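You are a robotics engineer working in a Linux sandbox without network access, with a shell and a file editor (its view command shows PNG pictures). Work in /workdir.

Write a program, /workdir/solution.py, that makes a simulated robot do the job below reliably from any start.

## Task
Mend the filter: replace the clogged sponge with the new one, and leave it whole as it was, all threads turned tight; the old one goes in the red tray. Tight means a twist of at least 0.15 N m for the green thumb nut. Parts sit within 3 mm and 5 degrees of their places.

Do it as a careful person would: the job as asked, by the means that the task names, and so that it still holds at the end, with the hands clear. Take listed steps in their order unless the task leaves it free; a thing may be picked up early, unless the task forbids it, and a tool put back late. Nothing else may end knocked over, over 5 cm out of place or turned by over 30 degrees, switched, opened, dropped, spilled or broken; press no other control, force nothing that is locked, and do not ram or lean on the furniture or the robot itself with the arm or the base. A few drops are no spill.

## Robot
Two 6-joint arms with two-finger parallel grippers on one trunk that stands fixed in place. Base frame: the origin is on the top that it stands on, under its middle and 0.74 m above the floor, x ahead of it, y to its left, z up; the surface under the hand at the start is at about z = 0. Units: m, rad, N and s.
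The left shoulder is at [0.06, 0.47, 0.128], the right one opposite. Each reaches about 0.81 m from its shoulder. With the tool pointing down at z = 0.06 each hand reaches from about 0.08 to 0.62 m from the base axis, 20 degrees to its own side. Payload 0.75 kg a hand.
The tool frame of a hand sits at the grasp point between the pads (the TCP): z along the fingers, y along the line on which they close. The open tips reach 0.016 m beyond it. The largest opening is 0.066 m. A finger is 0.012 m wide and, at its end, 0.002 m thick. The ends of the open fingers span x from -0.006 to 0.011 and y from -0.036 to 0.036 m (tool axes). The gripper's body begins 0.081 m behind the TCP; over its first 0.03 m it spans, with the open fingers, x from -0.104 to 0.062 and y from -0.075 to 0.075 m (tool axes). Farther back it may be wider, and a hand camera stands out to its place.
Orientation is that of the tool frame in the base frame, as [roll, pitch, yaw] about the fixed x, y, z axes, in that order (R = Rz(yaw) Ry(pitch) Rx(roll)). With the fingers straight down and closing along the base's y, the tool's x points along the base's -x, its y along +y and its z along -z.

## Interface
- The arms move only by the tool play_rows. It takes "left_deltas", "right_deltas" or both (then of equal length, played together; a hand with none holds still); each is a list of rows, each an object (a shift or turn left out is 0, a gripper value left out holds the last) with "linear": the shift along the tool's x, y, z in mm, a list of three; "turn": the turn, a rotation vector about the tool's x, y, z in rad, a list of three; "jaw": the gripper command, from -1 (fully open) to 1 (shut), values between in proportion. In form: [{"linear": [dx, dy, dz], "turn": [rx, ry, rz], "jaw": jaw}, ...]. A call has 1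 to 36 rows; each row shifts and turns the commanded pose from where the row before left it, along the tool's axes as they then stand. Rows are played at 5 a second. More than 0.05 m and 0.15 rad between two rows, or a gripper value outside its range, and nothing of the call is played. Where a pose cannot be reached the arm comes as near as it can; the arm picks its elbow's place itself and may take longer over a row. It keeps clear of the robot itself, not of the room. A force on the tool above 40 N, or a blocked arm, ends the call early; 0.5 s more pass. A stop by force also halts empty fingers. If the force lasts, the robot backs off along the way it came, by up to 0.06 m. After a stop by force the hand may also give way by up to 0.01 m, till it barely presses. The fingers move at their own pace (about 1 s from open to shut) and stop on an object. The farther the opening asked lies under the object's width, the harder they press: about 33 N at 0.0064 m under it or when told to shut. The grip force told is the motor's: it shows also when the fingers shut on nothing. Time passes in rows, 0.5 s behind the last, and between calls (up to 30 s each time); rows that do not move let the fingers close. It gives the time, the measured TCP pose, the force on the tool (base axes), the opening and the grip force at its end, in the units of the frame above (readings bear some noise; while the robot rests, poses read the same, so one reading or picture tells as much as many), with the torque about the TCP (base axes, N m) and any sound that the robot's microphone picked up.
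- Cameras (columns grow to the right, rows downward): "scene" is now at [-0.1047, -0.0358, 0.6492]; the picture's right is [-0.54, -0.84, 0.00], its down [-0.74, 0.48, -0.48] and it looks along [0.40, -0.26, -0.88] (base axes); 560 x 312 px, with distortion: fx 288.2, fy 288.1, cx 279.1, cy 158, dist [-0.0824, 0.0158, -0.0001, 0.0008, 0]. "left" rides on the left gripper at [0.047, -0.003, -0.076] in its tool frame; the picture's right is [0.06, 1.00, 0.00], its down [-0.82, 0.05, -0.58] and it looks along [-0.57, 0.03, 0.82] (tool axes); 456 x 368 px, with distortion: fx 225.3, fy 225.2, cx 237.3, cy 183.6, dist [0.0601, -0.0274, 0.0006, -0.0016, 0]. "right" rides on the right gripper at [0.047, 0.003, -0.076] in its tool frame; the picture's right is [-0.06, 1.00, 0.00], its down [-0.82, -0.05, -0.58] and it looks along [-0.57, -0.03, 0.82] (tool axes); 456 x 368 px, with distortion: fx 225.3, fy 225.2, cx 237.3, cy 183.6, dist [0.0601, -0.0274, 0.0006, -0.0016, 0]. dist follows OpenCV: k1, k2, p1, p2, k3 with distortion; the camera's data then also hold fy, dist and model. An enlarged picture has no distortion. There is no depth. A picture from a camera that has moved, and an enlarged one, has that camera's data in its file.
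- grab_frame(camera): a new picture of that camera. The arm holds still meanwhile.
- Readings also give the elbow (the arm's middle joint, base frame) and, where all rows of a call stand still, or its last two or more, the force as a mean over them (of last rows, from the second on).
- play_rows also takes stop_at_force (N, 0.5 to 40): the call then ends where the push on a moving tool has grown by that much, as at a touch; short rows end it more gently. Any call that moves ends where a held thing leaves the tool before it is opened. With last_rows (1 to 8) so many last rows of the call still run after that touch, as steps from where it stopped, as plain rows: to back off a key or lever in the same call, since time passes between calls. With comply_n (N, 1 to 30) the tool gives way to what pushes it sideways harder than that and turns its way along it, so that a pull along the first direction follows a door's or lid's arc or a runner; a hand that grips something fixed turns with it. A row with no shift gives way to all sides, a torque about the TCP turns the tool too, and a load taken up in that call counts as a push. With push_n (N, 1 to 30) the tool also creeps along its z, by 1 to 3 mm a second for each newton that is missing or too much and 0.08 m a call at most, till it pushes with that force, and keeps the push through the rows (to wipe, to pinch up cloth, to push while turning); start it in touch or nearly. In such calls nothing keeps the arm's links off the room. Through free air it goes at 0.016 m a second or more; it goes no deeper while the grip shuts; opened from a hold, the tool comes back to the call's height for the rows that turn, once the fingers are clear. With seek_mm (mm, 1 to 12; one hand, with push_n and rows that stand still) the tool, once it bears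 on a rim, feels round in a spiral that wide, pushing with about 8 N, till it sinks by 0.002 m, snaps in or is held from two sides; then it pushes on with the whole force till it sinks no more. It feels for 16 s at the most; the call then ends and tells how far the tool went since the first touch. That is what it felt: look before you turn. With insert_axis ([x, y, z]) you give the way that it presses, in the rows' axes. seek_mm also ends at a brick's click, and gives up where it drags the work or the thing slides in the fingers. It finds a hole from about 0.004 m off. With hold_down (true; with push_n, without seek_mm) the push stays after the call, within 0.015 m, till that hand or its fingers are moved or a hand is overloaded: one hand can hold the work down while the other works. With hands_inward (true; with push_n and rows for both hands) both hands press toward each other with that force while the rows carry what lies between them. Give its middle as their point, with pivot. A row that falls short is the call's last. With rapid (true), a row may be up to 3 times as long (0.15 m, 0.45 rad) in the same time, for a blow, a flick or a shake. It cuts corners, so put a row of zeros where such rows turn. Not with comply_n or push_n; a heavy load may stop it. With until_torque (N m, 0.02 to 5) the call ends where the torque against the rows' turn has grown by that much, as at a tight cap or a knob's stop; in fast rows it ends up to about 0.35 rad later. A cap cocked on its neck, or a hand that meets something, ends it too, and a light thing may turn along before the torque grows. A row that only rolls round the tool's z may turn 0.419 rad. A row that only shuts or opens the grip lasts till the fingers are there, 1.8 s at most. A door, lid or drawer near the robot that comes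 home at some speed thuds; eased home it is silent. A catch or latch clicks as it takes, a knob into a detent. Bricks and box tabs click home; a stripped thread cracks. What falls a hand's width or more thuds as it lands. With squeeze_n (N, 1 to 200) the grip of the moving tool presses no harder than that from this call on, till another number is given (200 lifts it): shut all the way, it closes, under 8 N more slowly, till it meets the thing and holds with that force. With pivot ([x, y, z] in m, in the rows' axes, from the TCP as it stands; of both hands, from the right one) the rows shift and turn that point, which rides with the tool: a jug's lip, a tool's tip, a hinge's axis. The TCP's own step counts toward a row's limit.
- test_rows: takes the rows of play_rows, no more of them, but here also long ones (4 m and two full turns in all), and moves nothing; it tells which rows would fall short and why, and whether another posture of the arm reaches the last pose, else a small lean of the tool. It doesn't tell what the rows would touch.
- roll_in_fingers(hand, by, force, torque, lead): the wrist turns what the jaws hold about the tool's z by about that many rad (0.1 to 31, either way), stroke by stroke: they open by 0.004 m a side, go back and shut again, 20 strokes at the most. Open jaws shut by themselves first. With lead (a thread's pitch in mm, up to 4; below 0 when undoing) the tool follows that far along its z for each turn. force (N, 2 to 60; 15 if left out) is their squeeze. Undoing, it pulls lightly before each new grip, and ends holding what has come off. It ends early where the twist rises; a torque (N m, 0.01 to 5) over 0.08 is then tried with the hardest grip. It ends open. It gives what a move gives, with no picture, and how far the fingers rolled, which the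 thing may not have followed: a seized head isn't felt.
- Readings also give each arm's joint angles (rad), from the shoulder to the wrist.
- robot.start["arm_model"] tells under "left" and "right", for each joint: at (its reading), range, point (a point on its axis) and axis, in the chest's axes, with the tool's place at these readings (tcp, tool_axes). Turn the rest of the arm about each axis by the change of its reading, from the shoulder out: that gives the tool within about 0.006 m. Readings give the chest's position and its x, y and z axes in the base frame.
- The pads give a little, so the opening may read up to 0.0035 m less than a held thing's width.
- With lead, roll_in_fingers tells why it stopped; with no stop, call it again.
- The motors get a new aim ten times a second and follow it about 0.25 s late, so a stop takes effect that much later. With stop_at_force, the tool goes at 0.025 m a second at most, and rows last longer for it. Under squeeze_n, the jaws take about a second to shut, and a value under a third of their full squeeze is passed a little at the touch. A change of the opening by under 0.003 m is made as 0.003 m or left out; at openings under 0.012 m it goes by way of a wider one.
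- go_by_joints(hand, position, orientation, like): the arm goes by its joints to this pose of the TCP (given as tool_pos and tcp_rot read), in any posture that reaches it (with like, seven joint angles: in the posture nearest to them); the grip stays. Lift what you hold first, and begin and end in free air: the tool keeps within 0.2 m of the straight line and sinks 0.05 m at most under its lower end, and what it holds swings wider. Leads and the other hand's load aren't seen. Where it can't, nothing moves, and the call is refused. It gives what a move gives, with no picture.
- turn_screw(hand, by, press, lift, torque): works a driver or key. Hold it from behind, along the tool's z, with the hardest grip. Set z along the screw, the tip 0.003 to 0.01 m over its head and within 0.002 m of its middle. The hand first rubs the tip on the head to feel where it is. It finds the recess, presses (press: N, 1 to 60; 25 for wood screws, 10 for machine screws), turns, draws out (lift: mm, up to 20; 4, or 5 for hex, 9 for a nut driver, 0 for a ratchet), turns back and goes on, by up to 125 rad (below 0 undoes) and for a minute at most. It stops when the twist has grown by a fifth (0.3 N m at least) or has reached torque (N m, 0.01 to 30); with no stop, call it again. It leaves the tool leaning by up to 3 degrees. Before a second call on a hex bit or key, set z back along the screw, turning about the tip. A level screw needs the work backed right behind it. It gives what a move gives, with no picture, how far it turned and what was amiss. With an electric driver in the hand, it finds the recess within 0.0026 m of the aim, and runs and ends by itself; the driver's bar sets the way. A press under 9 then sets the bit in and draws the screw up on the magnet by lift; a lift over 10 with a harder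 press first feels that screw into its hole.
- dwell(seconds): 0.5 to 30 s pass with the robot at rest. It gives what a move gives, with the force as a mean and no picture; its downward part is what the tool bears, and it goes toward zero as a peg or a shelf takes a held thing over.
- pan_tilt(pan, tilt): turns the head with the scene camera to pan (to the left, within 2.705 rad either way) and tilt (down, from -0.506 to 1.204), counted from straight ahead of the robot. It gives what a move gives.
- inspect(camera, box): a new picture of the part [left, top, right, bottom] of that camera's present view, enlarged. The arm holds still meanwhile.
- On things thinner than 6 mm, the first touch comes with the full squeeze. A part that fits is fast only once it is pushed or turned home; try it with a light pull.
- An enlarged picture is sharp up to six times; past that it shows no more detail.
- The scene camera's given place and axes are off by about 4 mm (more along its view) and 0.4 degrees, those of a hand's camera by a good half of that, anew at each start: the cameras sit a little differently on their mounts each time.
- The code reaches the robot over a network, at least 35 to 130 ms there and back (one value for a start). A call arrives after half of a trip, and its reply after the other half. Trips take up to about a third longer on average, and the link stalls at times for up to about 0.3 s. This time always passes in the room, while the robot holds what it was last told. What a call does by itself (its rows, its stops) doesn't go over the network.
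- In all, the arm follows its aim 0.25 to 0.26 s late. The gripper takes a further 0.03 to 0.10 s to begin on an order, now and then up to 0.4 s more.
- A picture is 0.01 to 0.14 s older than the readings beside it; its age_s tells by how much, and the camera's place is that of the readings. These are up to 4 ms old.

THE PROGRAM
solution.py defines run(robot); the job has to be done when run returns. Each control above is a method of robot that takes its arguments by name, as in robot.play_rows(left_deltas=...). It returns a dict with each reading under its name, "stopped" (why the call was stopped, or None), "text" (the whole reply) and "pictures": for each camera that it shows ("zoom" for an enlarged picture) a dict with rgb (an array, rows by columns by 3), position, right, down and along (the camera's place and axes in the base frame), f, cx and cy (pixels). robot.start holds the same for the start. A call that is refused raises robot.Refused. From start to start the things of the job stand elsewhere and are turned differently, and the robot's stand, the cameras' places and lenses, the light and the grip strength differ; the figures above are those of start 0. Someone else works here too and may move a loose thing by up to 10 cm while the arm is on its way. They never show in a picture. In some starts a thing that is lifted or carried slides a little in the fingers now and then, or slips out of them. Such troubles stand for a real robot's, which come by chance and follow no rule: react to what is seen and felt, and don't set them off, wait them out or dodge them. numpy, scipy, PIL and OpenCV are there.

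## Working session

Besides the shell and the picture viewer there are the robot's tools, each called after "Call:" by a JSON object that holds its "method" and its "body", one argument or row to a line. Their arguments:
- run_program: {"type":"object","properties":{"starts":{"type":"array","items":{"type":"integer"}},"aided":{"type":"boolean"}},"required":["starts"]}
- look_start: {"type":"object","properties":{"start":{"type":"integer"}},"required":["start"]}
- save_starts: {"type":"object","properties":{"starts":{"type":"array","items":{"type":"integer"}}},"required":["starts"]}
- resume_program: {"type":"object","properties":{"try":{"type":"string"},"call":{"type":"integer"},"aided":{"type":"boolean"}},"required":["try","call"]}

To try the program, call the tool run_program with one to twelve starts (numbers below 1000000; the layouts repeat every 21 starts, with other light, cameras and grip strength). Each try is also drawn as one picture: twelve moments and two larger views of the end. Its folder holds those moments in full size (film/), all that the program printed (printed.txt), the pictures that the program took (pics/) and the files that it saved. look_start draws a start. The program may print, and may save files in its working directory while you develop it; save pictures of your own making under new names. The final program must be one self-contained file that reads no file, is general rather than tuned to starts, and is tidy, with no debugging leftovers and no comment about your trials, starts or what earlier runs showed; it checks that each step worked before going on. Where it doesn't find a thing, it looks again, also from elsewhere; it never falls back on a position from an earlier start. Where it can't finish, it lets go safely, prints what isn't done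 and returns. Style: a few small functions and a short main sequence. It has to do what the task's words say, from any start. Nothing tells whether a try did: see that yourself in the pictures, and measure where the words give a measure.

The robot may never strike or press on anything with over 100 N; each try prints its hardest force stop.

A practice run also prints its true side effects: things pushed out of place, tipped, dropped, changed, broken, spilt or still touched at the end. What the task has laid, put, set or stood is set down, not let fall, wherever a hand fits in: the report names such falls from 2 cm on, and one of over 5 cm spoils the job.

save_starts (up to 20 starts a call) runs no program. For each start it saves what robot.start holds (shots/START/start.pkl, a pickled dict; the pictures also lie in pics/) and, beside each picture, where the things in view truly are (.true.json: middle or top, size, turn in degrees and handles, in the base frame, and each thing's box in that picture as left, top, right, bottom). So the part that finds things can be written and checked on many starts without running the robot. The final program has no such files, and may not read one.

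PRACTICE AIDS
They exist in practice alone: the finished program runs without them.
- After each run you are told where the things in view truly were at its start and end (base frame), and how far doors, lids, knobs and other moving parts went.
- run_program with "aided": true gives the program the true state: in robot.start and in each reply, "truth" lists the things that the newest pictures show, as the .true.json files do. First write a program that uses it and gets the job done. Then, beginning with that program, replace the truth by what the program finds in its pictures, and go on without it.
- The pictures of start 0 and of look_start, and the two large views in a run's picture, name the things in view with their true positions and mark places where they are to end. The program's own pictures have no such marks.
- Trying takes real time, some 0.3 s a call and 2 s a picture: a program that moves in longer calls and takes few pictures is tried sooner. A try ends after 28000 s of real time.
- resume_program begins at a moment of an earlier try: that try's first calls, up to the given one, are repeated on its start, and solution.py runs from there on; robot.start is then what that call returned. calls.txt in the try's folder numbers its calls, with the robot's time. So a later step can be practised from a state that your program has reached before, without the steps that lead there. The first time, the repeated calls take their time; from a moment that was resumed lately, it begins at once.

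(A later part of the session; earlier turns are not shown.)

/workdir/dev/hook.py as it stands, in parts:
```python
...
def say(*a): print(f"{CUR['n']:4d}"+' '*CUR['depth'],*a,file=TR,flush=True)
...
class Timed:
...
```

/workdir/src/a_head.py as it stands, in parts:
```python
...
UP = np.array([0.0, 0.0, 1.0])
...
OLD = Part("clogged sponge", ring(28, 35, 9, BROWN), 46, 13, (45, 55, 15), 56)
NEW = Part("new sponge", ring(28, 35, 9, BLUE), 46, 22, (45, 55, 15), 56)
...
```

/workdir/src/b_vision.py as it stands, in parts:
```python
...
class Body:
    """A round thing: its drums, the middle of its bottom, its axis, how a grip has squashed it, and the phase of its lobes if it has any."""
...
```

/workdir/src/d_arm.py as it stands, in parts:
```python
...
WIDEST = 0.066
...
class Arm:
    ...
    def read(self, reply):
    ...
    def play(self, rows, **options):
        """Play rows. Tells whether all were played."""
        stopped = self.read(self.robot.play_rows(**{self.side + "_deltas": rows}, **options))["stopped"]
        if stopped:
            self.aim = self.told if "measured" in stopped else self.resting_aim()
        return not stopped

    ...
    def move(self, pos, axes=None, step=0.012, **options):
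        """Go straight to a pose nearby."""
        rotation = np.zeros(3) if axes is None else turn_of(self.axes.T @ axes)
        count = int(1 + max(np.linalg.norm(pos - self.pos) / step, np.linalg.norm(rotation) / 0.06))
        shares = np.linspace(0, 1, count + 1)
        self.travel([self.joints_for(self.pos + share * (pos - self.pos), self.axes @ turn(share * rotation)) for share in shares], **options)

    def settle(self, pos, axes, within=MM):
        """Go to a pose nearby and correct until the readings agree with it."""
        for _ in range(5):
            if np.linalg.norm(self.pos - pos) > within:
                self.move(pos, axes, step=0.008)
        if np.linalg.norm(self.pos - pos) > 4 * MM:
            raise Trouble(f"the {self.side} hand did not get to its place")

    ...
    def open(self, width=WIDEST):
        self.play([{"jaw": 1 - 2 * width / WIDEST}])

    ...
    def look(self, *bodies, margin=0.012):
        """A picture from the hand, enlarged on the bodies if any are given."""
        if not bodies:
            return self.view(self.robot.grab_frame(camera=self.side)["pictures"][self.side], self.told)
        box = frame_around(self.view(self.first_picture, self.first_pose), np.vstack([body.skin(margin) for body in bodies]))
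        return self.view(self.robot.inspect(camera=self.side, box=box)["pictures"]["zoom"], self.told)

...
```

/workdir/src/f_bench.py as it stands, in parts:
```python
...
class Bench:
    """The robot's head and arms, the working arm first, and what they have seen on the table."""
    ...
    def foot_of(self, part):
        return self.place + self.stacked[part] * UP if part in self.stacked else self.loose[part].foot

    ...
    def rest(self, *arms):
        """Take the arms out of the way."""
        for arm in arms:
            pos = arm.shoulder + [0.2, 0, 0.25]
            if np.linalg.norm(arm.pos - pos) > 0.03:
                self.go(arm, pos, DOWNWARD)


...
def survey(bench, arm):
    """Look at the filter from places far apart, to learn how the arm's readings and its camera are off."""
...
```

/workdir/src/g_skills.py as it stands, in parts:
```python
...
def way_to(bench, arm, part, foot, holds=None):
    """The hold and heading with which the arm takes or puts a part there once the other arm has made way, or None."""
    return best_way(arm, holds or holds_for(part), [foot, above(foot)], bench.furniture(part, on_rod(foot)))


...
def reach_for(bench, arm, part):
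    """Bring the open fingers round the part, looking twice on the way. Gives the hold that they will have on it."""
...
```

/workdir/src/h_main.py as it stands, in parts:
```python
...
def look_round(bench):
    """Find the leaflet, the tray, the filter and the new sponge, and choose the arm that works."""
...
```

```bash
cd /workdir; cat src/g_skills.py src/h_main.py
```

```text
# ---------------------------------------------------------------- taking and putting down

SQUEEZES = {OLD: 3, NEW: 2, NUT: 33, PIPE: 33}


def holds_for(part):
    """The ways to hold a part, the best first. The nut lies on the wrist's axis."""
    return [held(PAD * [part is not NUT, 1, 1], part.pinch, lean, part.shape) for lean in part.leans]


def on_rod(foot):
    return foot[2] > 0.03


def above(foot):
    """The place over a foot where a part is clear of the rod and of its neighbours."""
    return np.r_[foot[:2], ROD_TOP + 0.035 if on_rod(foot) else 0.065]


def way_to(bench, arm, part, foot, holds=None):
    """The hold and heading with which the arm takes or puts a part there once the other arm has made way, or None."""
    return best_way(arm, holds or holds_for(part), [foot, above(foot)], bench.furniture(part, on_rod(foot)))


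def grips(arm, part):
    return abs(arm.opening - part.width) < (0.024 if part in SPONGES else 0.006)


def pinch(arm, part, firmly=False):
    """Close on a part, only lightly on a sponge."""
    arm.grip(33 if firmly else SQUEEZES.get(part, 25))
    if not grips(arm, part):
        raise Trouble(f"the fingers did not close on the {part.name}")


def check_load(arm, view):
    if not (grips(arm, arm.part) and see_load(arm, view)):
        raise Trouble(f"the {arm.part.name} is not seen in the fingers")


def reach_for(bench, arm, part):
    """Bring the open fingers round the part, looking twice on the way. Gives the hold that they will have on it."""
    foot = bench.foot_of(part)
    hold, heading = needed(best_way(arm, holds_for(part), [foot, above(foot)], bench.obstacles(arm, part, on_rod(foot))), f"the way to the {part.name} is barred")
    bench.go(arm, *pose_for(hold, above(foot), heading))
    seen = see_part(bench, arm, part)
    arm.move(*pose_for(hold, seen.at(part.height - part.pinch + 0.018), heading, seen.axis))
    seen = see_part(bench, arm, part)
    arm.settle(*pose_for(hold, seen.foot, heading, seen.axis), within=1.2 * MM)
    return hold


def lift(bench, arm, part, hold):
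    """Raise the pinched part clear, and see that it came along."""
    foot = bench.foot_of(part)
    (bench.stacked if part in bench.stacked else bench.loose).pop(part)
    arm.part, arm.load = part, Body(part.shape, hold.foot, hold.axis)
    if part in SPONGES:
        arm.load.squash = np.diag([1, min(1, (arm.opening + 2 * MM) / part.width), 1])
    arm.move(arm.pos + (above(foot)[2] - arm.carried().foot[2]) * UP, step=0.007)
    check_load(arm, arm.look(arm.carried(), margin=0.02))


def take(bench, part, arms):
    """Take a part with the first of these arms that reaches it."""
    foot = bench.foot_of(part)
    arm = needed(next((arm for arm in arms if way_to(bench, arm, part, foot)), None), f"no hand reaches the {part.name}")
    helper = next(other for other in bench.arms if other is not arm)
    if part is PIPE and on_rod(foot):
        take_pipe(bench, arm, helper)
        return arm
    bench.rest(helper)
    if part is NUT and on_rod(foot):
        unscrew(bench, arm)
    hold = reach_for(bench, arm, part)
    pinch(arm, part)
    if part is NUT and on_rod(foot):
        ease_off(bench, arm)
    lift(bench, arm, part, hold)
    return arm


def lower(arm, foot, heading, up=UP):
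    """Lower the load until it rests on this foot."""
    pos, axes = pose_for(arm.load, foot, heading, up)
    arm.move(pos + 0.007 * up, axes, step=0.005, free=False, stop_at_force=16)
    arm.move(pos - 0.002 * up, axes, step=0.003, free=False)


def let_go(arm, width=WIDEST):
    if arm.bearing > 12:
        arm.bear(6)
    arm.open(width)
    arm.part = arm.load = None


def withdraw(bench, arm):
    """Draw the hand clear, opening it first unless it carries something."""
    if not (arm.load and grips(arm, arm.part)):
        let_go(arm)
    if arm.axes[2, 2] > -0.5:
        return arm.move(arm.pos - 0.07 * arm.axes[:, 2])
    at_filter = bench.place is not None and np.linalg.norm((arm.pos - bench.place)[:2]) < 0.05
    top = bench.filter().skin()[:, 2].max() if at_filter else 0.05
    lowest = min(z - radius for *_, z, radius in arm.balls(arm.q, arm.load))
    if lowest < top + 0.015:
        arm.move(arm.pos + (top + 0.02 - lowest) * UP)


def set_down(bench, arm, foot, heading):
    """Stand the load on the table or in the tray."""
    part = arm.part
    bench.go(arm, *pose_for(arm.load, above(foot), heading))
    see_load(arm, arm.look(arm.carried()))
    arm.move(*pose_for(arm.load, foot + 0.025 * UP, heading))
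    lower(arm, foot, heading)
    let_go(arm)
    bench.loose[part] = Body(part.shape, foot)
    arm.move(arm.pos + 0.06 * UP)
    see_part(bench, arm, part)


def slip_on(bench, arm, foot, heading):
    """Thread the load onto the rod and make it fast."""
    part = arm.part
    bench.go(arm, *pose_for(arm.load, above(foot), heading))
    for gap in (0.018, 0.004):
        view = arm.look(bench.filter(), arm.carried())
        check_load(arm, view)
        stand = see_filter(bench, view)
        arm.settle(*pose_for(arm.load, stand.at(ROD_TOP + gap), heading, stand.axis), within=0.7 * MM)
    height = {NUT: THREAD_TOP, PIPE: ROD_TOP - 4 * MM}.get(part, part.seat)
    lower(arm, stand.at(height), heading, stand.axis)
    if part is PIPE:
        push_home(arm)
    let_go(arm, NUT_CLEAR if part is NUT else WIDEST)
    bench.stacked[part] = THREAD_TOP if part is NUT else part.seat
    if part is NUT:
        screw_down(bench, arm)
    arm.move(arm.pos + (part.height - part.pinch + 0.02) * UP)
    see_seat(bench, arm, part)
    if bench.stacked[part] > part.seat + 3 * MM:
        raise Trouble(f"the {part.name} does not sit all the way down")
    bench.stacked[part] = part.seat
    withdraw(bench, arm)


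# ---------------------------------------------------------------- the pipe and the nut

NUT_LEVEL, NUT_CLEAR = 0.163, 0.048  # the tool's height and the fingers' opening between strokes
SWING = 2.7  # how far the wrist rolls either way
TIGHT = 0.3  # N m as read, the wrist's friction included


def steady(bench, arm):
    """Grip the filter from the side."""
    holds = [held(PAD, WHITE.seat + WHITE.height / 2, lean) for lean in (75, 85, 65)]
    hold, heading = needed(best_way(arm, holds, [bench.place], bench.furniture(bare_rod=True), back=0.07), "no hand can hold the filter down")
    pos, axes = pose_for(hold, bench.place, heading)
    bench.go(arm, pos - 0.07 * axes[:, 2], axes)
    for back in (0.04, 0):
        stand = see_filter(bench, arm.look(bench.filter()))
        pos, axes = pose_for(hold, stand.foot, heading, stand.axis)
        arm.settle(pos - back * axes[:, 2], axes, within=1.2 * MM)
    pinch(arm, WHITE, firmly=True)


def pull_off(arm, helper):
    """Pull the pipe up while the helper bears down a little harder."""
    start, line, helper_line = arm.pos[2] - helper.pos[2], (arm.pos, arm.axes), (helper.pos, helper.axes)
    for _ in range(25):
        if helper.bearing < 4 - arm.bearing:
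            helper.bear(min(26, 7 - arm.bearing), helper_line)
        arm.pull(5, line)
        helper.read(arm.reply)
        if arm.pos[2] - helper.pos[2] > start + 0.014:
            return
        if arm.bearing < -35:
            break
    arm.bear(0)
    raise Trouble("the outlet pipe does not come off")


def push_home(arm):
    """Push the pipe down harder and harder until it snaps on."""
    arm.snapped, line = False, (arm.pos, arm.axes)
    for force in (10, 16, 22, 27, 31, 34):
        if not arm.snapped:
            arm.bear(force, line)


def take_pipe(bench, arm, helper):
    bench.rest(arm)
    steady(bench, helper)
    hold = reach_for(bench, arm, PIPE)
    pinch(arm, PIPE)
    pull_off(arm, helper)
    lift(bench, arm, PIPE, hold)
    withdraw(bench, helper)
    bench.rest(helper)


def centre(bench, arm, roll):
    """Roll the open hand to this angle and set it round the nut, on the rod's axis as seen from two sides."""
    if angle(arm.axes[:, 2], -UP) > 3:
        arm.move(np.r_[arm.pos[:2] + arm.axes[:2, 2] * PAD[2], NUT_LEVEL + 0.005], swing(arm.axes[:, 2], -UP) @ arm.axes)
    stands = []
    for side in (roll - np.pi * np.sign(roll), roll):
        arm.roll(side - arm.q[5])
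        stands.append(see_seat(bench, arm, NUT))
    place, axis = np.mean([(stand.at(NUT_LEVEL), stand.axis) for stand in stands], 0)
    arm.settle(place, swing(arm.axes[:, 2], -unit(axis)) @ arm.axes, within=0.8 * MM)


def seize(bench, arm, roll, force):
    """Pinch the nut with the wrist at this angle, and bear down so that the filter does not turn along."""
    centre(bench, arm, roll)
    pinch(arm, NUT)
    arm.bear(force)


def release(arm):
    arm.bear(0)
    arm.open(NUT_CLEAR)


def near_seat(bench, within):
    return bench.stacked[NUT] < NUT.seat + within


def unscrew(bench, arm):
    """Break the nut free slowly, then run it to the top of its thread and a little more."""
    reach_for(bench, arm, NUT)
    arm.open(NUT_CLEAR)
    force, strokes_left = 16, 3
    for _ in range(20):
        stuck = near_seat(bench, 1.2 * MM)
        seize(bench, arm, SWING, force if stuck else 6)
        if not stuck or arm.roll(-0.7, pace=0.06):
            arm.roll(-SWING - arm.q[5], pace=0.2 if stuck else 0.41)
        release(arm)
        force = min(30, force + 4)
        strokes_left -= bench.stacked[NUT] > THREAD_TOP - 3 * MM
        if not strokes_left:
            arm.open()
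            return withdraw(bench, arm)
    raise Trouble("the thumb nut does not come undone")


def ease_off(bench, arm):
    """Raise the nut a little and see that the filter stays on the table."""
    start, rest = arm.pos, Body(bench.shape([part for part in bench.stacked if part is not NUT]), bench.place)
    arm.move(start + 0.012 * UP, step=0.004)
    nut = Body(NUT.shape, rest.at(THREAD_TOP + 0.012))
    seen = fit(arm.look(rest), rest.moved(0.005 * UP), bench.screens() + [nut], reach=0.008, lean=1)
    if seen.score < SEEN or seen.foot[2] > 0.006:
        arm.move(start, step=0.004)
        raise Trouble("the thumb nut is still on its thread")


def tighten(arm, force):
    """Turn the pinched nut on in small steps until it resists. Tells whether it did."""
    arm.bear(force)
    twists = [0, 0]
    for _ in range(25):
        arm.roll(0.015)
        twists.append(arm.twist)
        if np.median(twists[-3:]) > TIGHT:
            arm.roll(-0.02)
            return True
    return False


def screw_down(bench, arm):
    """Run the nut down its thread, slowly near its seat, and turn it tight."""
    force = 18
    for _ in range(18):
        seize(bench, arm, -SWING, 10)
        low = near_seat(bench, 2.5 * MM)
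        met = not arm.roll(2 * SWING - 0.4, pace=0.1 if low else 0.41, until_torque=0.1) and low
        tight = met and grips(arm, NUT) and tighten(arm, force)
        release(arm)
        if tight:
            return arm.open()
        force = min(30, force + 5 * met)
    raise Trouble("the thumb nut does not get tight")


# ---------------------------------------------------------------- the job

def aside(bench, arm, part):
    """Bare spots of the table, roomy ones near the filter and in easy reach first."""
    things = bench.furniture(part)
    gaps = (cdist(bench.spots + 0.02 * UP, things[:, :3]) - things[:, 3]).min(1)
    reach = np.linalg.norm((bench.spots - arm.shoulder)[:, :2], axis=1)
    cost = np.linalg.norm(bench.spots - bench.place, axis=1) + 6 * np.maximum(0, 0.08 - gaps) + 2 * np.maximum(0, np.abs(reach - 0.36) - 0.13)
    return [bench.spots[k] for k in np.argsort(cost) if gaps[k] > 0.045][:300]


def tray(bench, arm, part):
    """Spots in the tray, from its middle outward."""
    middle, yaw = bench.tray
    return [middle + turn([0, 0, yaw]) @ [x, y, 0.003] for x, y in sorted(square(1, 1) * [0.015, 0.028], key=np.linalg.norm)]


def rod(bench, arm, part):
    """The part's seat on the rod."""
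    return [bench.place + part.seat * UP]


def first_way(bench, arm, part, feet, holds=None):
    """The first of these feet that the arm reaches, and its heading there; None if there is none."""
    ways = ((foot, way_to(bench, arm, part, foot, holds)) for foot in feet)
    return next(((foot, way[1]) for foot, way in ways if way), None)


def bring(bench, part, goal):
    """Bring a part to its goal; where one grip will not do, by way of a spot on the table."""
    able = [arm for arm in bench.arms[:2 if goal is tray else 1] if first_way(bench, arm, part, goal(bench, arm, part))]
    if not able:
        raise Trouble(f"no hand reaches the place for the {part.name}")
    for _ in range(3):
        arm = take(bench, part, able + bench.arms)
        way = arm in able and first_way(bench, arm, part, goal(bench, arm, part), [arm.load])
        if way:
            return (slip_on if goal is rod else set_down)(bench, arm, *way)
        shared = (spot for spot in aside(bench, able[0], part) if way_to(bench, able[0], part, spot, holds_for(part)[:2]))
        way = first_way(bench, arm, part, shared, [arm.load])
        if not way:
            break
        set_down(bench, arm, *way)
    raise Trouble(f"the {part.name} cannot be handed on to its place")


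def in_tray(bench):
    """Tells whether the clogged sponge is in the tray, wherever that is now."""
    bench.tray = middle, yaw = seek(bench, "red tray", lambda camera: find_tray(camera.look()))
    return OLD in bench.loose and (np.abs((bench.loose[OLD].foot - middle) @ turn([0, 0, yaw]))[:2] < TRAY_SIZE / 2 - 0.015).all()


def put_away(bench, arm):
    """Put down what the hand still holds."""
    if arm.load:
        way = first_way(bench, arm, arm.part, aside(bench, arm, arm.part), [arm.load])
        set_down(bench, arm, *needed(way, f"there is no place to put down the {arm.part.name}"))


def regroup(bench, part):
    """Draw back, empty the hands and see anew where the things are."""
    for arm in bench.arms:
        withdraw(bench, arm)
    bench.stacked.pop(part, None)
    bench.loose.pop(part, None)
    find_filter(bench)
    for arm in bench.arms:
        put_away(bench, arm)
    if part not in bench.loose:
        find_part(bench, part)


def persist(bench, part, goal):
    """Do one step, and after a mishap try it again."""
    for tries_left in range(4, -1, -1):
        try:
            for arm, other in itertools.permutations(bench.arms):
                if not arm.surveyed:
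                    bench.rest(other)
                    survey(bench, arm)
            if goal is not tray or not in_tray(bench):
                bring(bench, part, goal)
            if goal is tray and not in_tray(bench):
                raise Trouble("the clogged sponge is not in the tray")
            return
        except Trouble as trouble:
            if not tries_left:
                raise
            print(f"Trying again: {trouble}.")
            regroup(bench, part)


def nut_room(bench, arm):
    """How well the arm can turn the nut from above."""
    joints = [arm.joints_for(bench.place + height * UP, turn([0, 0, heading]) @ DOWNWARD) for height in (NUT_LEVEL, 0.2) for heading in HEADINGS[::3]]
    if not all(arm.reaches(q * [1, 1, 1, 1, 1, 0]) for q in joints):
        return -1.0
    reach = np.linalg.norm((bench.place - arm.shoulder)[:2])
    return min(0.015, min(room(arm, q, bench.furniture(bare_rod=True)).min() for q in joints)) - 0.02 * abs(reach - 0.3)


def look_round(bench):
    """Find the leaflet, the tray, the filter and the new sponge, and choose the arm that works."""
    for arm in bench.arms:
        arm.travel(between(arm, [arm.q, arm.q - [0, 0.2, 0, 0, 0, 0]]))
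    bench.fixed = np.vstack([bench.fixed, seek(bench, "leaflet", lambda camera: find_leaflet(camera.look()))])
    bench.tray = seek(bench, "red tray", lambda camera: find_tray(camera.look()))
    find_filter(bench)
    bench.loose[NEW] = seek(bench, NEW.name, lambda camera: search(bench, camera, NEW.shape))
    bench.arms = sorted(bench.arms, key=lambda arm: -nut_room(bench, arm))


def leave(bench):
    """Put down what is still held and take the hands away."""
    for arm in bench.arms:
        try:
            withdraw(bench, arm)
            put_away(bench, arm)
            bench.rest(arm)
        except (Trouble, bench.robot.Refused) as trouble:
            print(f"The {arm.side} hand could not be cleared: {trouble}.")


STEPS = ([(part, aside) for part in (PIPE, NUT, COVER, CARBON, WHITE)] + [(OLD, tray)]
         + [(part, rod) for part in (NEW, WHITE, CARBON, COVER, NUT, PIPE)])
WORDS = {aside: "take off the {}", tray: "put the {} in the tray", rod: "fit the {}"}


def run(robot):
    bench, steps = Bench(robot), list(STEPS)
    try:
        look_round(bench)
        while steps:
            persist(bench, *steps[0])
            steps.pop(0)
    except (Trouble, robot.Refused) as trouble:
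        print(f"Stopped: {trouble}. Not done: " + ", ".join(WORDS[goal].format(part.name) for part, goal in steps) + ".")
    leave(bench)
```

```bash
cd /workdir; cat dev/hook.py dev/mk.sh dev/tr.sh dev/sum.py dev/x2.py dev/x3.py dev/x4.py; ls runs | tail -20; cat runs/029_start9/printed.txt | head -80
```

```text
# ======== dev hook
import pickle, time, traceback, io
np.set_printoptions(precision=1, suppress=True, linewidth=200)
LOG=[]; G=globals(); CUR={'n':0,'depth':0,'truth':None,'clock':0,'t0':time.time()}
TR=open('trace.txt','w')
def say(*a): print(f"{CUR['n']:4d}"+' '*CUR['depth'],*a,file=TR,flush=True)
class Pk(pickle.Pickler):
    def persistent_id(s,o):
        if isinstance(o,type) and G.get(o.__name__) is o: return o.__name__
        if isinstance(o,Part): return next(k for k in ('OLD','NEW','WHITE','CARBON','COVER','NUT','PIPE') if G[k] is o)
        if o is NUT.shape: return 'NUTSHAPE'
        if isinstance(o,Timed): return 'ROBOT'
NUTSHAPE=NUT.shape; Arm.snapped=False; Body.lobes=None
class Unpk(pickle.Unpickler):
    def persistent_load(s,k): return G[k]
def dump(o,path):
    with open(path,'wb') as f: Pk(f).dump(o)
STD = ('clock','left_','right_','chest','head pan','right joints','left joints','stops so far','hardest press')
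class Timed:
    def __init__(s,r): s.r=r; s.start=r.start; s.Refused=r.Refused; s.f=open('times.txt','w')
    def __getattr__(s,name):
        def call(**k):
            t=time.time(); CUR['n']+=1; r=getattr(s.r,name)(**k); c=r.get('clock',CUR['clock'])
            s.f.write(f"{CUR['n']} {name} real {time.time()-t:.1f} sim {c-CUR['clock']:.1f} at {c}\n"); s.f.flush(); CUR['clock']=c
            if r.get('truth'): CUR['truth']=r['truth']
            if name=='play_rows':
                x=[l[:150] for l in r['text'].split('\n') if not l.startswith(STD)]
                if x: say('>>',x)
            return r
        return call
_vi=View.__init__
def _vi2(s,*a,**k): _vi(s,*a,**k); s.call=CUR['n']
View.__init__=_vi2
_fit=fit
def fit(view, guess, screens=(), **kw):
    b=_fit(view,guess,screens,**kw); who=traceback.extract_stack()[-2].name
    LOG.append(dict(tag=f'{who} {b.score:.2f}',view={k:v for k,v in view.__dict__.items() if k not in ('rgb','blurs')},guess=guess.moved(np.zeros(3)),body=b,screens=list(screens),kw=kw))
    say(f'fit#{len(LOG)-1} {who} {b.score:.2f} moved {(b.middle()-guess.middle())*1000} lean {np.degrees(b.axis[:2])} foot {b.foot*1000}')
    return b
def short(x):
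    if isinstance(x,Part): return x.name
    if isinstance(x,Arm): return x.side
    if isinstance(x,np.ndarray) and x.shape==(3,): return str(x*1000)
    if isinstance(x,(float,int,str)): return f'{x:.3g}' if isinstance(x,float) else str(x)
    return getattr(x,'__name__','')
def truth_line(*names):
    if CUR['truth']: say('TRUTH',' '.join(f"{t['name'].split()[-2][:3]}{t['name'].split()[-1][:3]}{[round(c*1000) for c in t['centre']]}y{t['yaw']:.0f}t{t['tilt']}" for t in CUR['truth'] if 'centre' in t and any(n in t['name'] for n in names))); CUR['truth']=None
KEY={'thumb nut':'nut','outlet pipe':'pipe','cover':'cover','orange basket':'orange','white basket':'white','new sponge':'new','clogged sponge':'clogged'}
def wrap(name,after=None,owner=None):
    f=getattr(owner,name) if owner else G[name]
    def g(*a,**k):
        if after is None: say(name,*filter(None,map(short,a)),f"t={CUR['clock']:.0f}/{time.time()-CUR['t0']:.0f}")
        CUR['depth']+=1
        try: r=f(*a,**k)
        except Trouble as e:
            if not hasattr(e,'told'): e.told=1; say('!!TROUBLE',name,e)
            raise
        finally: CUR['depth']-=1
        if after: after(r,*a)
        return r
    setattr(owner,name,g) if owner else G.__setitem__(name,g)
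for n in 'look_round survey take steady pull_off unscrew ease_off lift set_down slip_on screw_down regroup find_part in_tray leave'.split(): wrap(n)
st=lambda a:f'pos {a.pos*1000} F {np.array(a.reply[a.side+"_ft_force"])} tz {a.twist}'
wrap('pinch',lambda r,a,p:say('pinch',a.opening,a.squeeze,st(a)))
wrap('lower',lambda r,a,foot,*x:say('lowered',(a.carried().foot-foot)*1000,st(a)))
wrap('see_load',lambda r,a,v:(say('load',a.load.foot*1000,np.degrees(a.load.axis[:2]),a.opening,a.squeeze),truth_line(KEY[a.part.name],'stand')))
wrap('see_seat',lambda r,b,a,p:(say(f'seat {b.stacked[p]*1000:.1f}'),truth_line(KEY[p.name],'stand')))
wrap('see_part',lambda r,b,a,p:truth_line(KEY[p.name],'stand'))
wrap('settle',lambda r,a,pos,*x:say('settled',(a.pos-pos)*1000),Arm)
wrap('bear',lambda r,a,f,*x:say('bear',f,st(a)),Arm)
wrap('roll',lambda r,a,by,*x:(abs(by)<.3 or a.opening<.04) and say(f'roll {by:.3f} {r} q {a.q[5]:.3f}',st(a)),Arm)
wrap('learn',lambda r,a,s:say('learnt',a.anchor*1000,np.degrees(a.offsets)),Arm)
wrap('pull',lambda r,a,d,l:CUR.get('verbose') and say('pull',a.side,round(d,1),st(a)),Arm)
_persist=persist
def persist(bench,part,goal):
    k=STEPS.index((part,goal)); whole,bench.head.whole=bench.head.whole,None; dump((k,bench),f"state{CUR['n']}.pkl"); bench.head.whole=whole
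    say('==== STEP',k,part.name,goal.__name__); CUR['verbose']=part is PIPE; dump(LOG,'log.pkl'); _persist(bench,part,goal)
RESUME=None; STOP=None
_run=run
def run(robot):
    robot=G['ROBOT']=Timed(robot)
    try:
        if RESUME is None and STOP is None: return _run(robot)
        if RESUME:
            k,bench=Unpk(open(RESUME,'rb')).load(); CUR['n']=int(RESUME.split('state')[-1][:-4])
        else: k,bench=0,Bench(robot); look_round(bench)
        for step in STEPS[k:STOP]: persist(bench,*step)
        if STOP is None: leave(bench)
    finally:
        say('END',f"t={CUR['clock']:.0f}/{time.time()-CUR['t0']:.0f}"); dump(LOG,'log.pkl')
#!/bin/bash
# mk.sh [extra files]: development build; mk.sh final: the program alone
cd /workdir
if [ "$1" = final ]; then cat src/[a-y]_*.py > solution.py; else cat src/[a-y]_*.py dev/hook.py "$@" > solution.py; fi
python3 -m py_compile solution.py && wc -l solution.py
#!/bin/bash
# tr.sh [run glob] : condensed trace of the last run
cd /workdir; d=$(ls -d runs/${1:-*} | tail -1); echo $d; cat $d/printed.txt | tail -8 | cut -c1-300
grep -vE "${2:-fit#[0-9]+ (see_filter|height_on_rod) 0\.[6-9]|settled}" $d/trace.txt | sed -E 's/ +/ /g; s/\[ /[/g; s/; the commanded pose is now the measured one//' | cut -c1-150
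# sum.py RUN : one short report for each start of a run
import sys,glob,re
for d in sorted(glob.glob(f'/workdir/runs/{sys.argv[1]}_start*'),key=lambda p:int(p.split('start')[-1])):
    T=open(d+'/trace.txt').read(); L=T.split('\n'); n=int(d.split('start')[-1])
    tw=[float(x) for x in re.findall(r'roll 0\.015 .* tz (\S+)',T)]
    heard=[(int(l.split()[0]),l.split('heard: ')[1][:14].strip("']")) for l in L if 'heard' in l]
    low=sorted((float(m[2]),m[1],m[0]) for m in re.findall(r'fit#(\d+) (see_filter|height_on_rod|see_part) (\S+)',T))[:2]
    print(n,f'(L{n%21})',L[-2].split(None,1)[1],'tw',len(tw),tw[-3:],heard,low)
    step=''
    for l in L:
        if 'STEP' in l: step=l.split('STEP')[1]
        if 'TROUBLE' in l or ('stopped' in l and 'left the tool' not in l and 'torque grew' not in l): print('    ',step,'|',re.sub(' +',' ',l)[:130])

def run(robot):
    robot=G['ROBOT']=Timed(robot)
    k,bench=Unpk(open('/workdir/runs/027_start9/state341.pkl','rb')).load(); CUR['n']=341
    arm=bench.arms[0]; reach_for(bench,arm,NEW); arm.part=NEW; z0=arm.pos.copy(); ax=arm.axes
    def snap():
        arm.look(Body(OLD.shape,arm.pos-0.025*UP),margin=0.02)
        return [round(t['centre'][2]*1000-arm.pos[2]*1000,1) for t in CUR['truth'] if 'new' in t['name']]
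    for w,sq in ((.052,2),(.051,2),(.050,2),(.051,1),(.049,1),(.051,4),(.0,1)):
        o=[]; arm.play([{"jaw":1-2*w/WIDEST}],squeeze_n=sq); o.append((arm.opening,arm.squeeze))
        for _ in range(4): arm.read(robot.dwell(seconds=.7)); o.append((arm.opening,arm.squeeze))
        a=snap(); arm.move(z0+.015*UP,step=.007); b=snap(); arm.read(robot.dwell(seconds=10)); c=snap()
        say('TEST',w,sq,' '.join(f'{x*1000:.1f}/{y}' for x,y in o),a,b,c,arm.opening,arm.squeeze)
        arm.settle(z0,ax); arm.open(); robot.dwell(seconds=2)
RESUME='/workdir/runs/027_start9/state341.pkl'
STOP=7
def lower(arm,foot,heading,up=UP):
    pos,axes=pose_for(arm.load,foot,heading,up)
    for z in (.16,.148,.135,.12,.09,.06,.044):
        if z<foot[2]-.003 or foot[2]<.03 and z>.05: continue
        arm.move(pos+(z-foot[2] if foot[2]>.03 else -.002)*up,axes,step=.005,free=False); arm.look(arm.carried(),margin=.02)
        say('at',z,arm.opening,arm.squeeze,st(arm),[(np.array(t['centre'])*1000-arm.pos*1000,t['tilt']) for t in CUR['truth'] if 'new' in t['name']])
020_start11
020_start7
021_start11
022_start11
023_start11
024_start11
025_start11
026_start0
026_start1
026_start14
026_start3
026_start7
026_start9
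027_start1
027_start14
027_start3
027_start7
027_start9
028_start9
029_start9
```

```bash
cd /workdir; grep -E "TEST|>>" runs/029_start9/trace.txt | cut -c1-250
```

```text
 353 >> ['stopped in row 1 (right hand): the held thing left the tool; the commanded pose is now the measured one']
 357 TEST 0.052 2 52.4/0.9 52.4/1.5 52.0/0.8 52.0/1.0 52.0/0.6 [np.float64(-13.5)] [np.float64(-13.7)] [np.float64(-13.1)] 0.052 0.2
 362 >> ['stopped in row 1 (right hand): the held thing left the tool; the commanded pose is now the measured one']
 371 TEST 0.051 2 49.3/2.4 48.3/2.9 47.3/18.3 46.6/16.0 51.3/1.1 [np.float64(-14.0)] [np.float64(-14.7)] [np.float64(-14.0)] 0.0513 0.8
 383 >> ['stopped in row 1 (right hand): the held thing left the tool; the commanded pose is now the measured one']
 387 TEST 0.05 2 49.6/2.1 49.6/1.0 49.3/1.2 49.3/0.8 49.3/0.8 [np.float64(-12.4)] [np.float64(-11.2)] [np.float64(-12.0)] 0.0493 0.8
 401 TEST 0.051 1 51.3/0.5 51.3/0.3 51.3/1.1 51.3/0.4 51.3/0.9 [np.float64(-13.3)] [np.float64(-13.5)] [np.float64(-13.6)] 0.0513 0.5
 413 >> ['stopped in row 1 (right hand): the held thing left the tool; the commanded pose is now the measured one']
 417 TEST 0.049 1 51.3/0.2 51.3/0.9 42.2/8.4 49.0/1.8 49.0/1.0 [np.float64(-12.8)] [np.float64(-12.9)] [np.float64(-12.4)] 0.049 0.8
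 423 >> ['stopped in row 1 (right hand): the held thing left the tool; the commanded pose is now the measured one']
 432 TEST 0.051 4 50.7/1.3 50.7/1.2 50.7/0.8 50.7/0.9 50.7/0.8 [np.float64(-12.8)] [np.float64(-13.1)] [np.float64(-13.2)] 0.0507 1.1
 447 TEST 0.0 1 53.0/0.9 53.0/0.7 49.3/0.9 49.3/1.6 49.3/2.0 [np.float64(-12.7)] [np.float64(-12.9)] [np.float64(-12.9)] 0.0493 0.8
```

```bash
cd /workdir; dev/tr.sh 027_start9 | sed -n '/STEP 6/,$p' | head -60; python3 dev/sum.py 027
```

```text
 341 ==== STEP 6 new sponge rod
 341 take new sponge t=544/1021
 343 fit#120 best_fit 0.99 moved [0.9 3.8 -0.4] lean [-0.5 -0.1] foot [118. -186.1 -0.4]
 343 TRUTH filsta[276, -4, 86]y-97t0 newspo[118, -186, 18]y-106t0
 345 fit#121 best_fit 0.90 moved [-0.1 0.3 -0.4] lean [-0.6 -0.3] foot [118.2 -185.7 -0.4]
 345 TRUTH filsta[276, -4, 86]y-97t0 newspo[118, -186, 18]y-106t0
 347 >> ['stopped in row 1 (right hand): the held thing left the tool']
 347 pinch 0.052 0.5 pos [115.2 -189.2 31.7] F [1.1 -1.3 1.9] tz 0.01
 347 lift right new sponge t=557/1028
 349 fit#122 best_fit 0.23 moved [3.9 5.5 -4.7] lean [1.5 -2. ] foot [121.2 -180.8 59.3]
 349 fit#123 best_fit 0.22 moved [-0.7 2.1 -0. ] lean [-1.6 1.2] foot [118. -185.5 56. ]
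 349 fit#124 best_fit 0.29 moved [-1. 6.2 -0. ] lean [1.5 -3.1] foot [116.4 -179.6 72. ]
 349 fit#125 best_fit 0.26 moved [-5.5 -2.5 -0.1] lean [1. -0.9] foot [112. -189.1 47.9]
 349 load [18.1 0. 25.6] [-40.5 -0. ] 0.052 0.1
 349 TRUTH filsta[276, -4, 86]y-97t0 newspo[117, -187, 18]y-105t0
 349 !!TROUBLE lift the new sponge is not seen in the fingers
 349 regroup new sponge t=560/1030
 355 fit#126 search 0.72 moved [-4.8 -1.6 3.8] lean [-0.3 0.1] foot [276.8 -6.8 3.8]
 355 set_down right [35. -205. 0.] 5.93 t=570/1038
 357 fit#127 best_fit 0.31 moved [3.9 -0.8 -5.9] lean [1.8 -0.5] foot [40.3 -207.9 59.7]
 357 fit#128 best_fit 0.32 moved [4.2 -0.8 2. ] lean [1.9 -0.5] foot [40.5 -208. 59.6]
 357 fit#129 best_fit 0.24 moved [7. 3.1 -5.5] lean [-0.2 -1.2] foot [44.3 -203.8 68.1]
 357 fit#130 best_fit 0.20 moved [4.5 -1.1 0.2] lean [2.7 -0.2] foot [40.3 -208.4 49.8]
 357 load [18.1 0. 25.6] [-40.5 -0. ] 0.052 0.1
 357 TRUTH filsta[276, -4, 86]y-97t0 newspo[117, -187, 18]y-105t0
 360 lowered [0.5 -0.6 -2. ] pos [30.6 -203.7 28.8] F [-0.3 1.7 1.9] tz -0.05
 363 fit#131 best_fit 0.10 moved [17. 2.2 3.7] lean [-0.3 -0.1] foot [52.2 -202.8 3.7]
 363 !!TROUBLE see_part the new sponge is not seen where it stood
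 363 leave t=586/1046
 366 END t=594/1050
1 (L1) END t=603/954 tw 0 [] [(61, 'pop')] [(0.52, 'see_filter', '74'), (0.54, 'see_filter', '91')]
      6 new sponge rod |  322 !!TROUBLE lift the new sponge is not seen in the fingers
      6 new sponge rod |  336 !!TROUBLE see_part the new sponge is not seen where it stood
3 (L3) END t=984/1474 tw 23 [0.31, 0.3, 0.31] [(58, 'pop'), (600, 'snap')] [(0.54, 'see_filter', '280'), (0.61, 'see_filter', '283')]
7 (L7) END t=1011/1545 tw 16 [0.26, 0.33, 0.34] [(66, 'pop'), (649, 'snap')] [(0.57, 'see_filter', '277'), (0.62, 'height_on_rod', '78')]
      11 outlet pipe rod |  609 >> ['stopped in row 1 (right hand): the force on the tool passed its limit at 40 N (the readings are from after the stop); th
      11 outlet pipe rod |  609 !!TROUBLE pull the right arm was stopped in row 1 (right hand): the force on the tool passed its limit at 40 N (the readings 
9 (L9) END t=594/1050 tw 0 [] [(70, 'pop')] [(0.56, 'see_filter', '48'), (0.56, 'see_filter', '81')]
      6 new sponge rod |  349 !!TROUBLE lift the new sponge is not seen in the fingers
      6 new sponge rod |  363 !!TROUBLE see_part the new sponge is not seen where it stood
14 (L14) END t=634/978 tw 0 [] [(57, 'pop')] [(0.49, 'height_on_rod', '39'), (0.5, 'see_filter', '122')]
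      4 white basket aside |  260 !!TROUBLE lift the right arm was stopped in row 10 (right hand): the held thing left the tool; the commanded pose is now the 
      6 new sponge rod |  339 !!TROUBLE lift the new sponge is not seen in the fingers
      6 new sponge rod |  354 !!TROUBLE see_part the new sponge is not seen where it stood
```

```bash
cd /workdir; sed -n 345,352p runs/027_start9/calls.txt | cut -c1-300; echo; sed -n 346,362p runs/029_start9/calls.txt | cut -c1-300; ls runs/027_start9 | head -30; grep -n "def pinch" -A14 runs/027_start9/solution.py 2>/dev/null
```

```text
345 553.3 s inspect
346 555.4 s play_rows
347 556.6 s play_rows
348 559.6 s play_rows
349 559.6 s inspect
350 560.9 s play_rows
351 561.7 s play_rows
352 568.7 s play_rows

346 555.5 s play_rows
347 557.3 s play_rows
348 558.6 s dwell
349 559.8 s dwell
350 561.1 s dwell
351 562.4 s dwell
352 562.4 s inspect
353 563.6 s play_rows
354 564.9 s play_rows
355 565.0 s inspect
356 575.5 s dwell
357 575.6 s inspect
358 577.0 s play_rows
359 578.2 s play_rows
360 579.2 s play_rows
361 581.8 s dwell
362 584.2 s play_rows
calls.txt
film
film.png
log.pkl
pics
printed.txt
solution.py
state14.pkl
state265.pkl
state283.pkl
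state299.pkl
state316.pkl
state341.pkl
state89.pkl
times.txt
trace.txt
962:def pinch(arm, part, firmly=False):
963-    """Close on a part: lightly on a sponge, and on the new one only so far that its hole stays open."""
964-    if part is NEW:
965-        arm.open(0.052)
966-    else:
967-        arm.grip(33 if firmly or part in (NUT, PIPE) else 3 if part is OLD else 25)
968-    if not grips(arm, part):
969-        raise Trouble(f"the fingers did not close on the {part.name}")
970-
971-
972-def check_load(arm, view):
973-    if not (grips(arm, arm.part) and see_load(arm, view)):
974-        raise Trouble(f"the {arm.part.name} is not seen in the fingers")
975-
976-
```

```bash
cd /workdir; cat > dev/x2.py <<'EOF'

def run(robot):
    robot=G['ROBOT']=Timed(robot)
    bench=Bench(robot); look_round(bench)
    arm=next(a for a in bench.arms if way_to(bench,a,NEW,bench.foot_of(NEW)))
    bench.rest(*[a for a in bench.arms if a is not arm]); survey(bench,arm)
    def snap():
        arm.look(Body(OLD.shape,arm.pos-0.025*UP),margin=0.02)
        return [(float(round(t['centre'][2]*1000-arm.pos[2]*1000,1)),t['tilt']) for t in CUR['truth'] if 'new' in t['name']]
    for w,sq in ((.051,200),(.0505,200),(.0515,200),(.051,1),(.051,4),(.051,200),(.050,200),(.051,1),(.051,4)):
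        reach_for(bench,arm,NEW); arm.part=NEW; z0=arm.pos.copy(); ax=arm.axes
        o=[]; arm.play([{"jaw":1-2*w/WIDEST}],squeeze_n=sq); o.append((arm.opening,arm.squeeze))
        for _ in range(3): arm.read(robot.dwell(seconds=.7)); o.append((arm.opening,arm.squeeze))
        a=snap(); arm.move(z0+.018*UP,step=.007); b=snap(); o.append((arm.opening,arm.squeeze))
        for s in (.02,-.02,0): arm.move(z0+.018*UP+s*ax[:,1],step=.02)
        arm.read(robot.dwell(seconds=8)); c=snap(); o.append((arm.opening,arm.squeeze))
        say('TEST',w,sq,' '.join(f'{x*1000:.1f}/{y}' for x,y in o),a,b,c)
        arm.settle(z0,ax); arm.open(); arm.part=None; arm.move(arm.pos+.05*UP)
EOF
dev/mk.sh dev/x2.py
```

```text
1475 solution.py
```

Call:
{"method": "run_program", "body": {
  "starts": [1,9,14,7],
  "aided": true
}}

```text
start 1: the program ran to its end; ended at 357 s after 224 calls; force stops 0; side effects: none; picture: runs/030_start1/film.png
truly, at the start (base frame, m): filter stand middle [0.251, -0.09, 0.086], turned -162.0 degrees; green gravel basket middle [0.251, -0.09, 0.033], turned -162.0 degrees; new sponge middle [0.116, -0.13, 0.018], turned -115.0 degrees; white ring basket middle [0.251, -0.09, 0.094], turned -162.0 degrees; orange carbon basket middle [0.251, -0.09, 0.12], turned -162.0 degrees; filter cover middle [0.251, -0.09, 0.138], turned -162.0 degrees; green thumb nut middle [0.251, -0.09, 0.15], turned -162.0 degrees; outlet pipe middle [0.251, -0.09, 0.186], turned -162.0 degrees; clogged sponge middle [0.251, -0.09, 0.063], turned -162.0 degrees; tower scrap top [0.137, 0.149, 0.004], turned -110.0 degrees; leaflet middle [0.422, -0.455, 0.133], turned -101.0 degrees
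truly, at the end (base frame, m): filter stand middle [0.251, -0.09, 0.086], turned -162.0 degrees; green gravel basket middle [0.251, -0.09, 0.033], turned -162.0 degrees; new sponge middle [0.119, -0.135, 0.018], turned -115.0 degrees; white ring basket middle [0.251, -0.09, 0.094], turned -162.0 degrees; orange carbon basket middle [0.251, -0.09, 0.12], turned -162.0 degrees; filter cover middle [0.251, -0.09, 0.138], turned -162.0 degrees; green thumb nut middle [0.251, -0.09, 0.15], turned -162.0 degrees; outlet pipe middle [0.251, -0.09, 0.186], turned -162.0 degrees; clogged sponge middle [0.251, -0.09, 0.063], turned -162.0 degrees; tower scrap top [0.137, 0.149, 0.004], turned -110.0 degrees; red tray middle [0.137, 0.149, 0.015], turned -110.0 degrees; leaflet middle [0.422, -0.455, 0.133], turned -101.0 degrees

start 9: the program crashed; ended at 52 s after 27 calls; force stops 0; side effects: none; picture: runs/030_start9/film.png
truly, at the start (base frame, m): filter stand middle [0.283, -0.001, 0.086], turned -101.0 degrees; green gravel basket middle [0.283, -0.001, 0.033], turned -101.0 degrees; new sponge middle [0.118, -0.186, 0.018], turned -106.0 degrees; white ring basket middle [0.283, -0.001, 0.094], turned -101.0 degrees; orange carbon basket middle [0.283, -0.001, 0.12], turned -101.0 degrees; filter cover middle [0.283, -0.001, 0.138], turned -101.0 degrees; green thumb nut middle [0.283, -0.001, 0.15], turned -101.0 degrees; outlet pipe middle [0.283, -0.001, 0.186], turned -101.0 degrees; clogged sponge middle [0.283, -0.001, 0.063], turned -101.0 degrees; tower scrap top [0.233, 0.199, 0.004], turned -122.0 degrees; red tray middle [0.233, 0.199, 0.015], turned -122.0 degrees; leaflet middle [0.39, -0.322, 0.133], turned -90.0 degrees
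truly, at the end (base frame, m): filter stand middle [0.283, -0.001, 0.086], turned -101.0 degrees; green gravel basket middle [0.283, -0.001, 0.033], turned -101.0 degrees; new sponge middle [0.153, -0.128, 0.018], turned -105.0 degrees; white ring basket middle [0.283, -0.001, 0.094], turned -101.0 degrees; orange carbon basket middle [0.283, -0.001, 0.12], turned -101.0 degrees; filter cover middle [0.283, -0.001, 0.138], turned -101.0 degrees; green thumb nut middle [0.283, -0.001, 0.15], turned -101.0 degrees; outlet pipe middle [0.283, -0.001, 0.186], turned -101.0 degrees; clogged sponge middle [0.283, -0.001, 0.063], turned -101.0 degrees; tower scrap top [0.233, 0.199, 0.004], turned -122.0 degrees; leaflet middle [0.39, -0.322, 0.133], turned -90.0 degrees; red tray middle [0.233, 0.199, 0.015], turned -122.0 degrees
Traceback (most recent call last):
  File "solution.py", line 1468, in run
    reach_for(bench,arm,NEW); arm.part=NEW; z0=arm.pos.copy(); ax=arm.axes
    ~~~~~~~~~^^^^^^^^^^^^^^^
  File "solution.py", line 986, in reach_for
    seen = see_part(bench, arm, part)
  File "solution.py", line 1421, in g
    try: r=f(*a,**k)
           ~^^^^^^^^
  File "solution.py", line 893, in see_part
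    raise Trouble(f"the {part.name} is not seen where it stood")
<run_path>.Trouble: the new sponge is not seen where it stood

start 14: the program ran to its end; ended at 360 s after 223 calls; force stops 0; side effects: none; picture: runs/030_start14/film.png
truly, at the start (base frame, m): filter stand middle [0.06, -0.238, 0.086], turned -24.0 degrees; green gravel basket middle [0.06, -0.238, 0.033], turned -24.0 degrees; new sponge middle [0.151, -0.243, 0.018], turned -82.0 degrees; white ring basket middle [0.06, -0.238, 0.094], turned -24.0 degrees; orange carbon basket middle [0.06, -0.238, 0.12], turned -24.0 degrees; filter cover middle [0.06, -0.238, 0.138], turned -24.0 degrees; green thumb nut middle [0.06, -0.238, 0.15], turned -24.0 degrees; outlet pipe middle [0.06, -0.238, 0.186], turned -24.0 degrees; clogged sponge middle [0.06, -0.238, 0.063], turned -24.0 degrees; tower scrap top [0.252, 0.116, 0.004], turned -129.0 degrees; leaflet middle [0.356, -0.422, 0.133], turned -73.0 degrees
truly, at the end (base frame, m): filter stand middle [0.06, -0.238, 0.086], turned -24.0 degrees; green gravel basket middle [0.06, -0.238, 0.033], turned -24.0 degrees; new sponge middle [0.152, -0.242, 0.018], turned -75.0 degrees; white ring basket middle [0.06, -0.238, 0.094], turned -24.0 degrees; orange carbon basket middle [0.06, -0.238, 0.12], turned -24.0 degrees; filter cover middle [0.06, -0.238, 0.138], turned -24.0 degrees; green thumb nut middle [0.06, -0.238, 0.15], turned -24.0 degrees; outlet pipe middle [0.06, -0.238, 0.186], turned -24.0 degrees; clogged sponge middle [0.06, -0.238, 0.063], turned -24.0 degrees; tower scrap top [0.252, 0.116, 0.004], turned -129.0 degrees; leaflet middle [0.356, -0.422, 0.133], turned -73.0 degrees; red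 tray middle [0.252, 0.116, 0.015], turned -129.0 degrees

start 7: the program ran to its end; ended at 355 s after 229 calls; force stops 0; side effects: none; picture: runs/030_start7/film.png
truly, at the start (base frame, m): filter stand middle [0.132, -0.065, 0.086], turned -106.0 degrees; green gravel basket middle [0.132, -0.065, 0.033], turned -106.0 degrees; new sponge middle [0.038, -0.131, 0.018], turned -116.0 degrees; white ring basket middle [0.132, -0.065, 0.094], turned -106.0 degrees; orange carbon basket middle [0.132, -0.065, 0.12], turned -106.0 degrees; filter cover middle [0.132, -0.065, 0.138], turned -106.0 degrees; green thumb nut middle [0.132, -0.065, 0.15], turned -106.0 degrees; outlet pipe middle [0.132, -0.065, 0.186], turned -106.0 degrees; clogged sponge middle [0.132, -0.065, 0.063], turned -106.0 degrees; tower scrap top [0.173, 0.167, 0.004], turned -117.0 degrees; leaflet middle [0.367, -0.357, 0.133], turned -104.0 degrees
truly, at the end (base frame, m): filter stand middle [0.132, -0.065, 0.086], turned -106.0 degrees; green gravel basket middle [0.132, -0.065, 0.033], turned -106.0 degrees; new sponge middle [0.04, -0.143, 0.018], turned -119.0 degrees; white ring basket middle [0.132, -0.065, 0.094], turned -106.0 degrees; orange carbon basket middle [0.132, -0.065, 0.12], turned -106.0 degrees; filter cover middle [0.132, -0.065, 0.138], turned -106.0 degrees; green thumb nut middle [0.132, -0.065, 0.15], turned -106.0 degrees; outlet pipe middle [0.132, -0.065, 0.186], turned -106.0 degrees; clogged sponge middle [0.132, -0.065, 0.063], turned -106.0 degrees; tower scrap top [0.173, 0.167, 0.004], turned -117.0 degrees; red tray middle [0.173, 0.167, 0.015], turned -117.0 degrees; leaflet middle [0.367, -0.357, 0.133], turned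 -104.0 degrees
```

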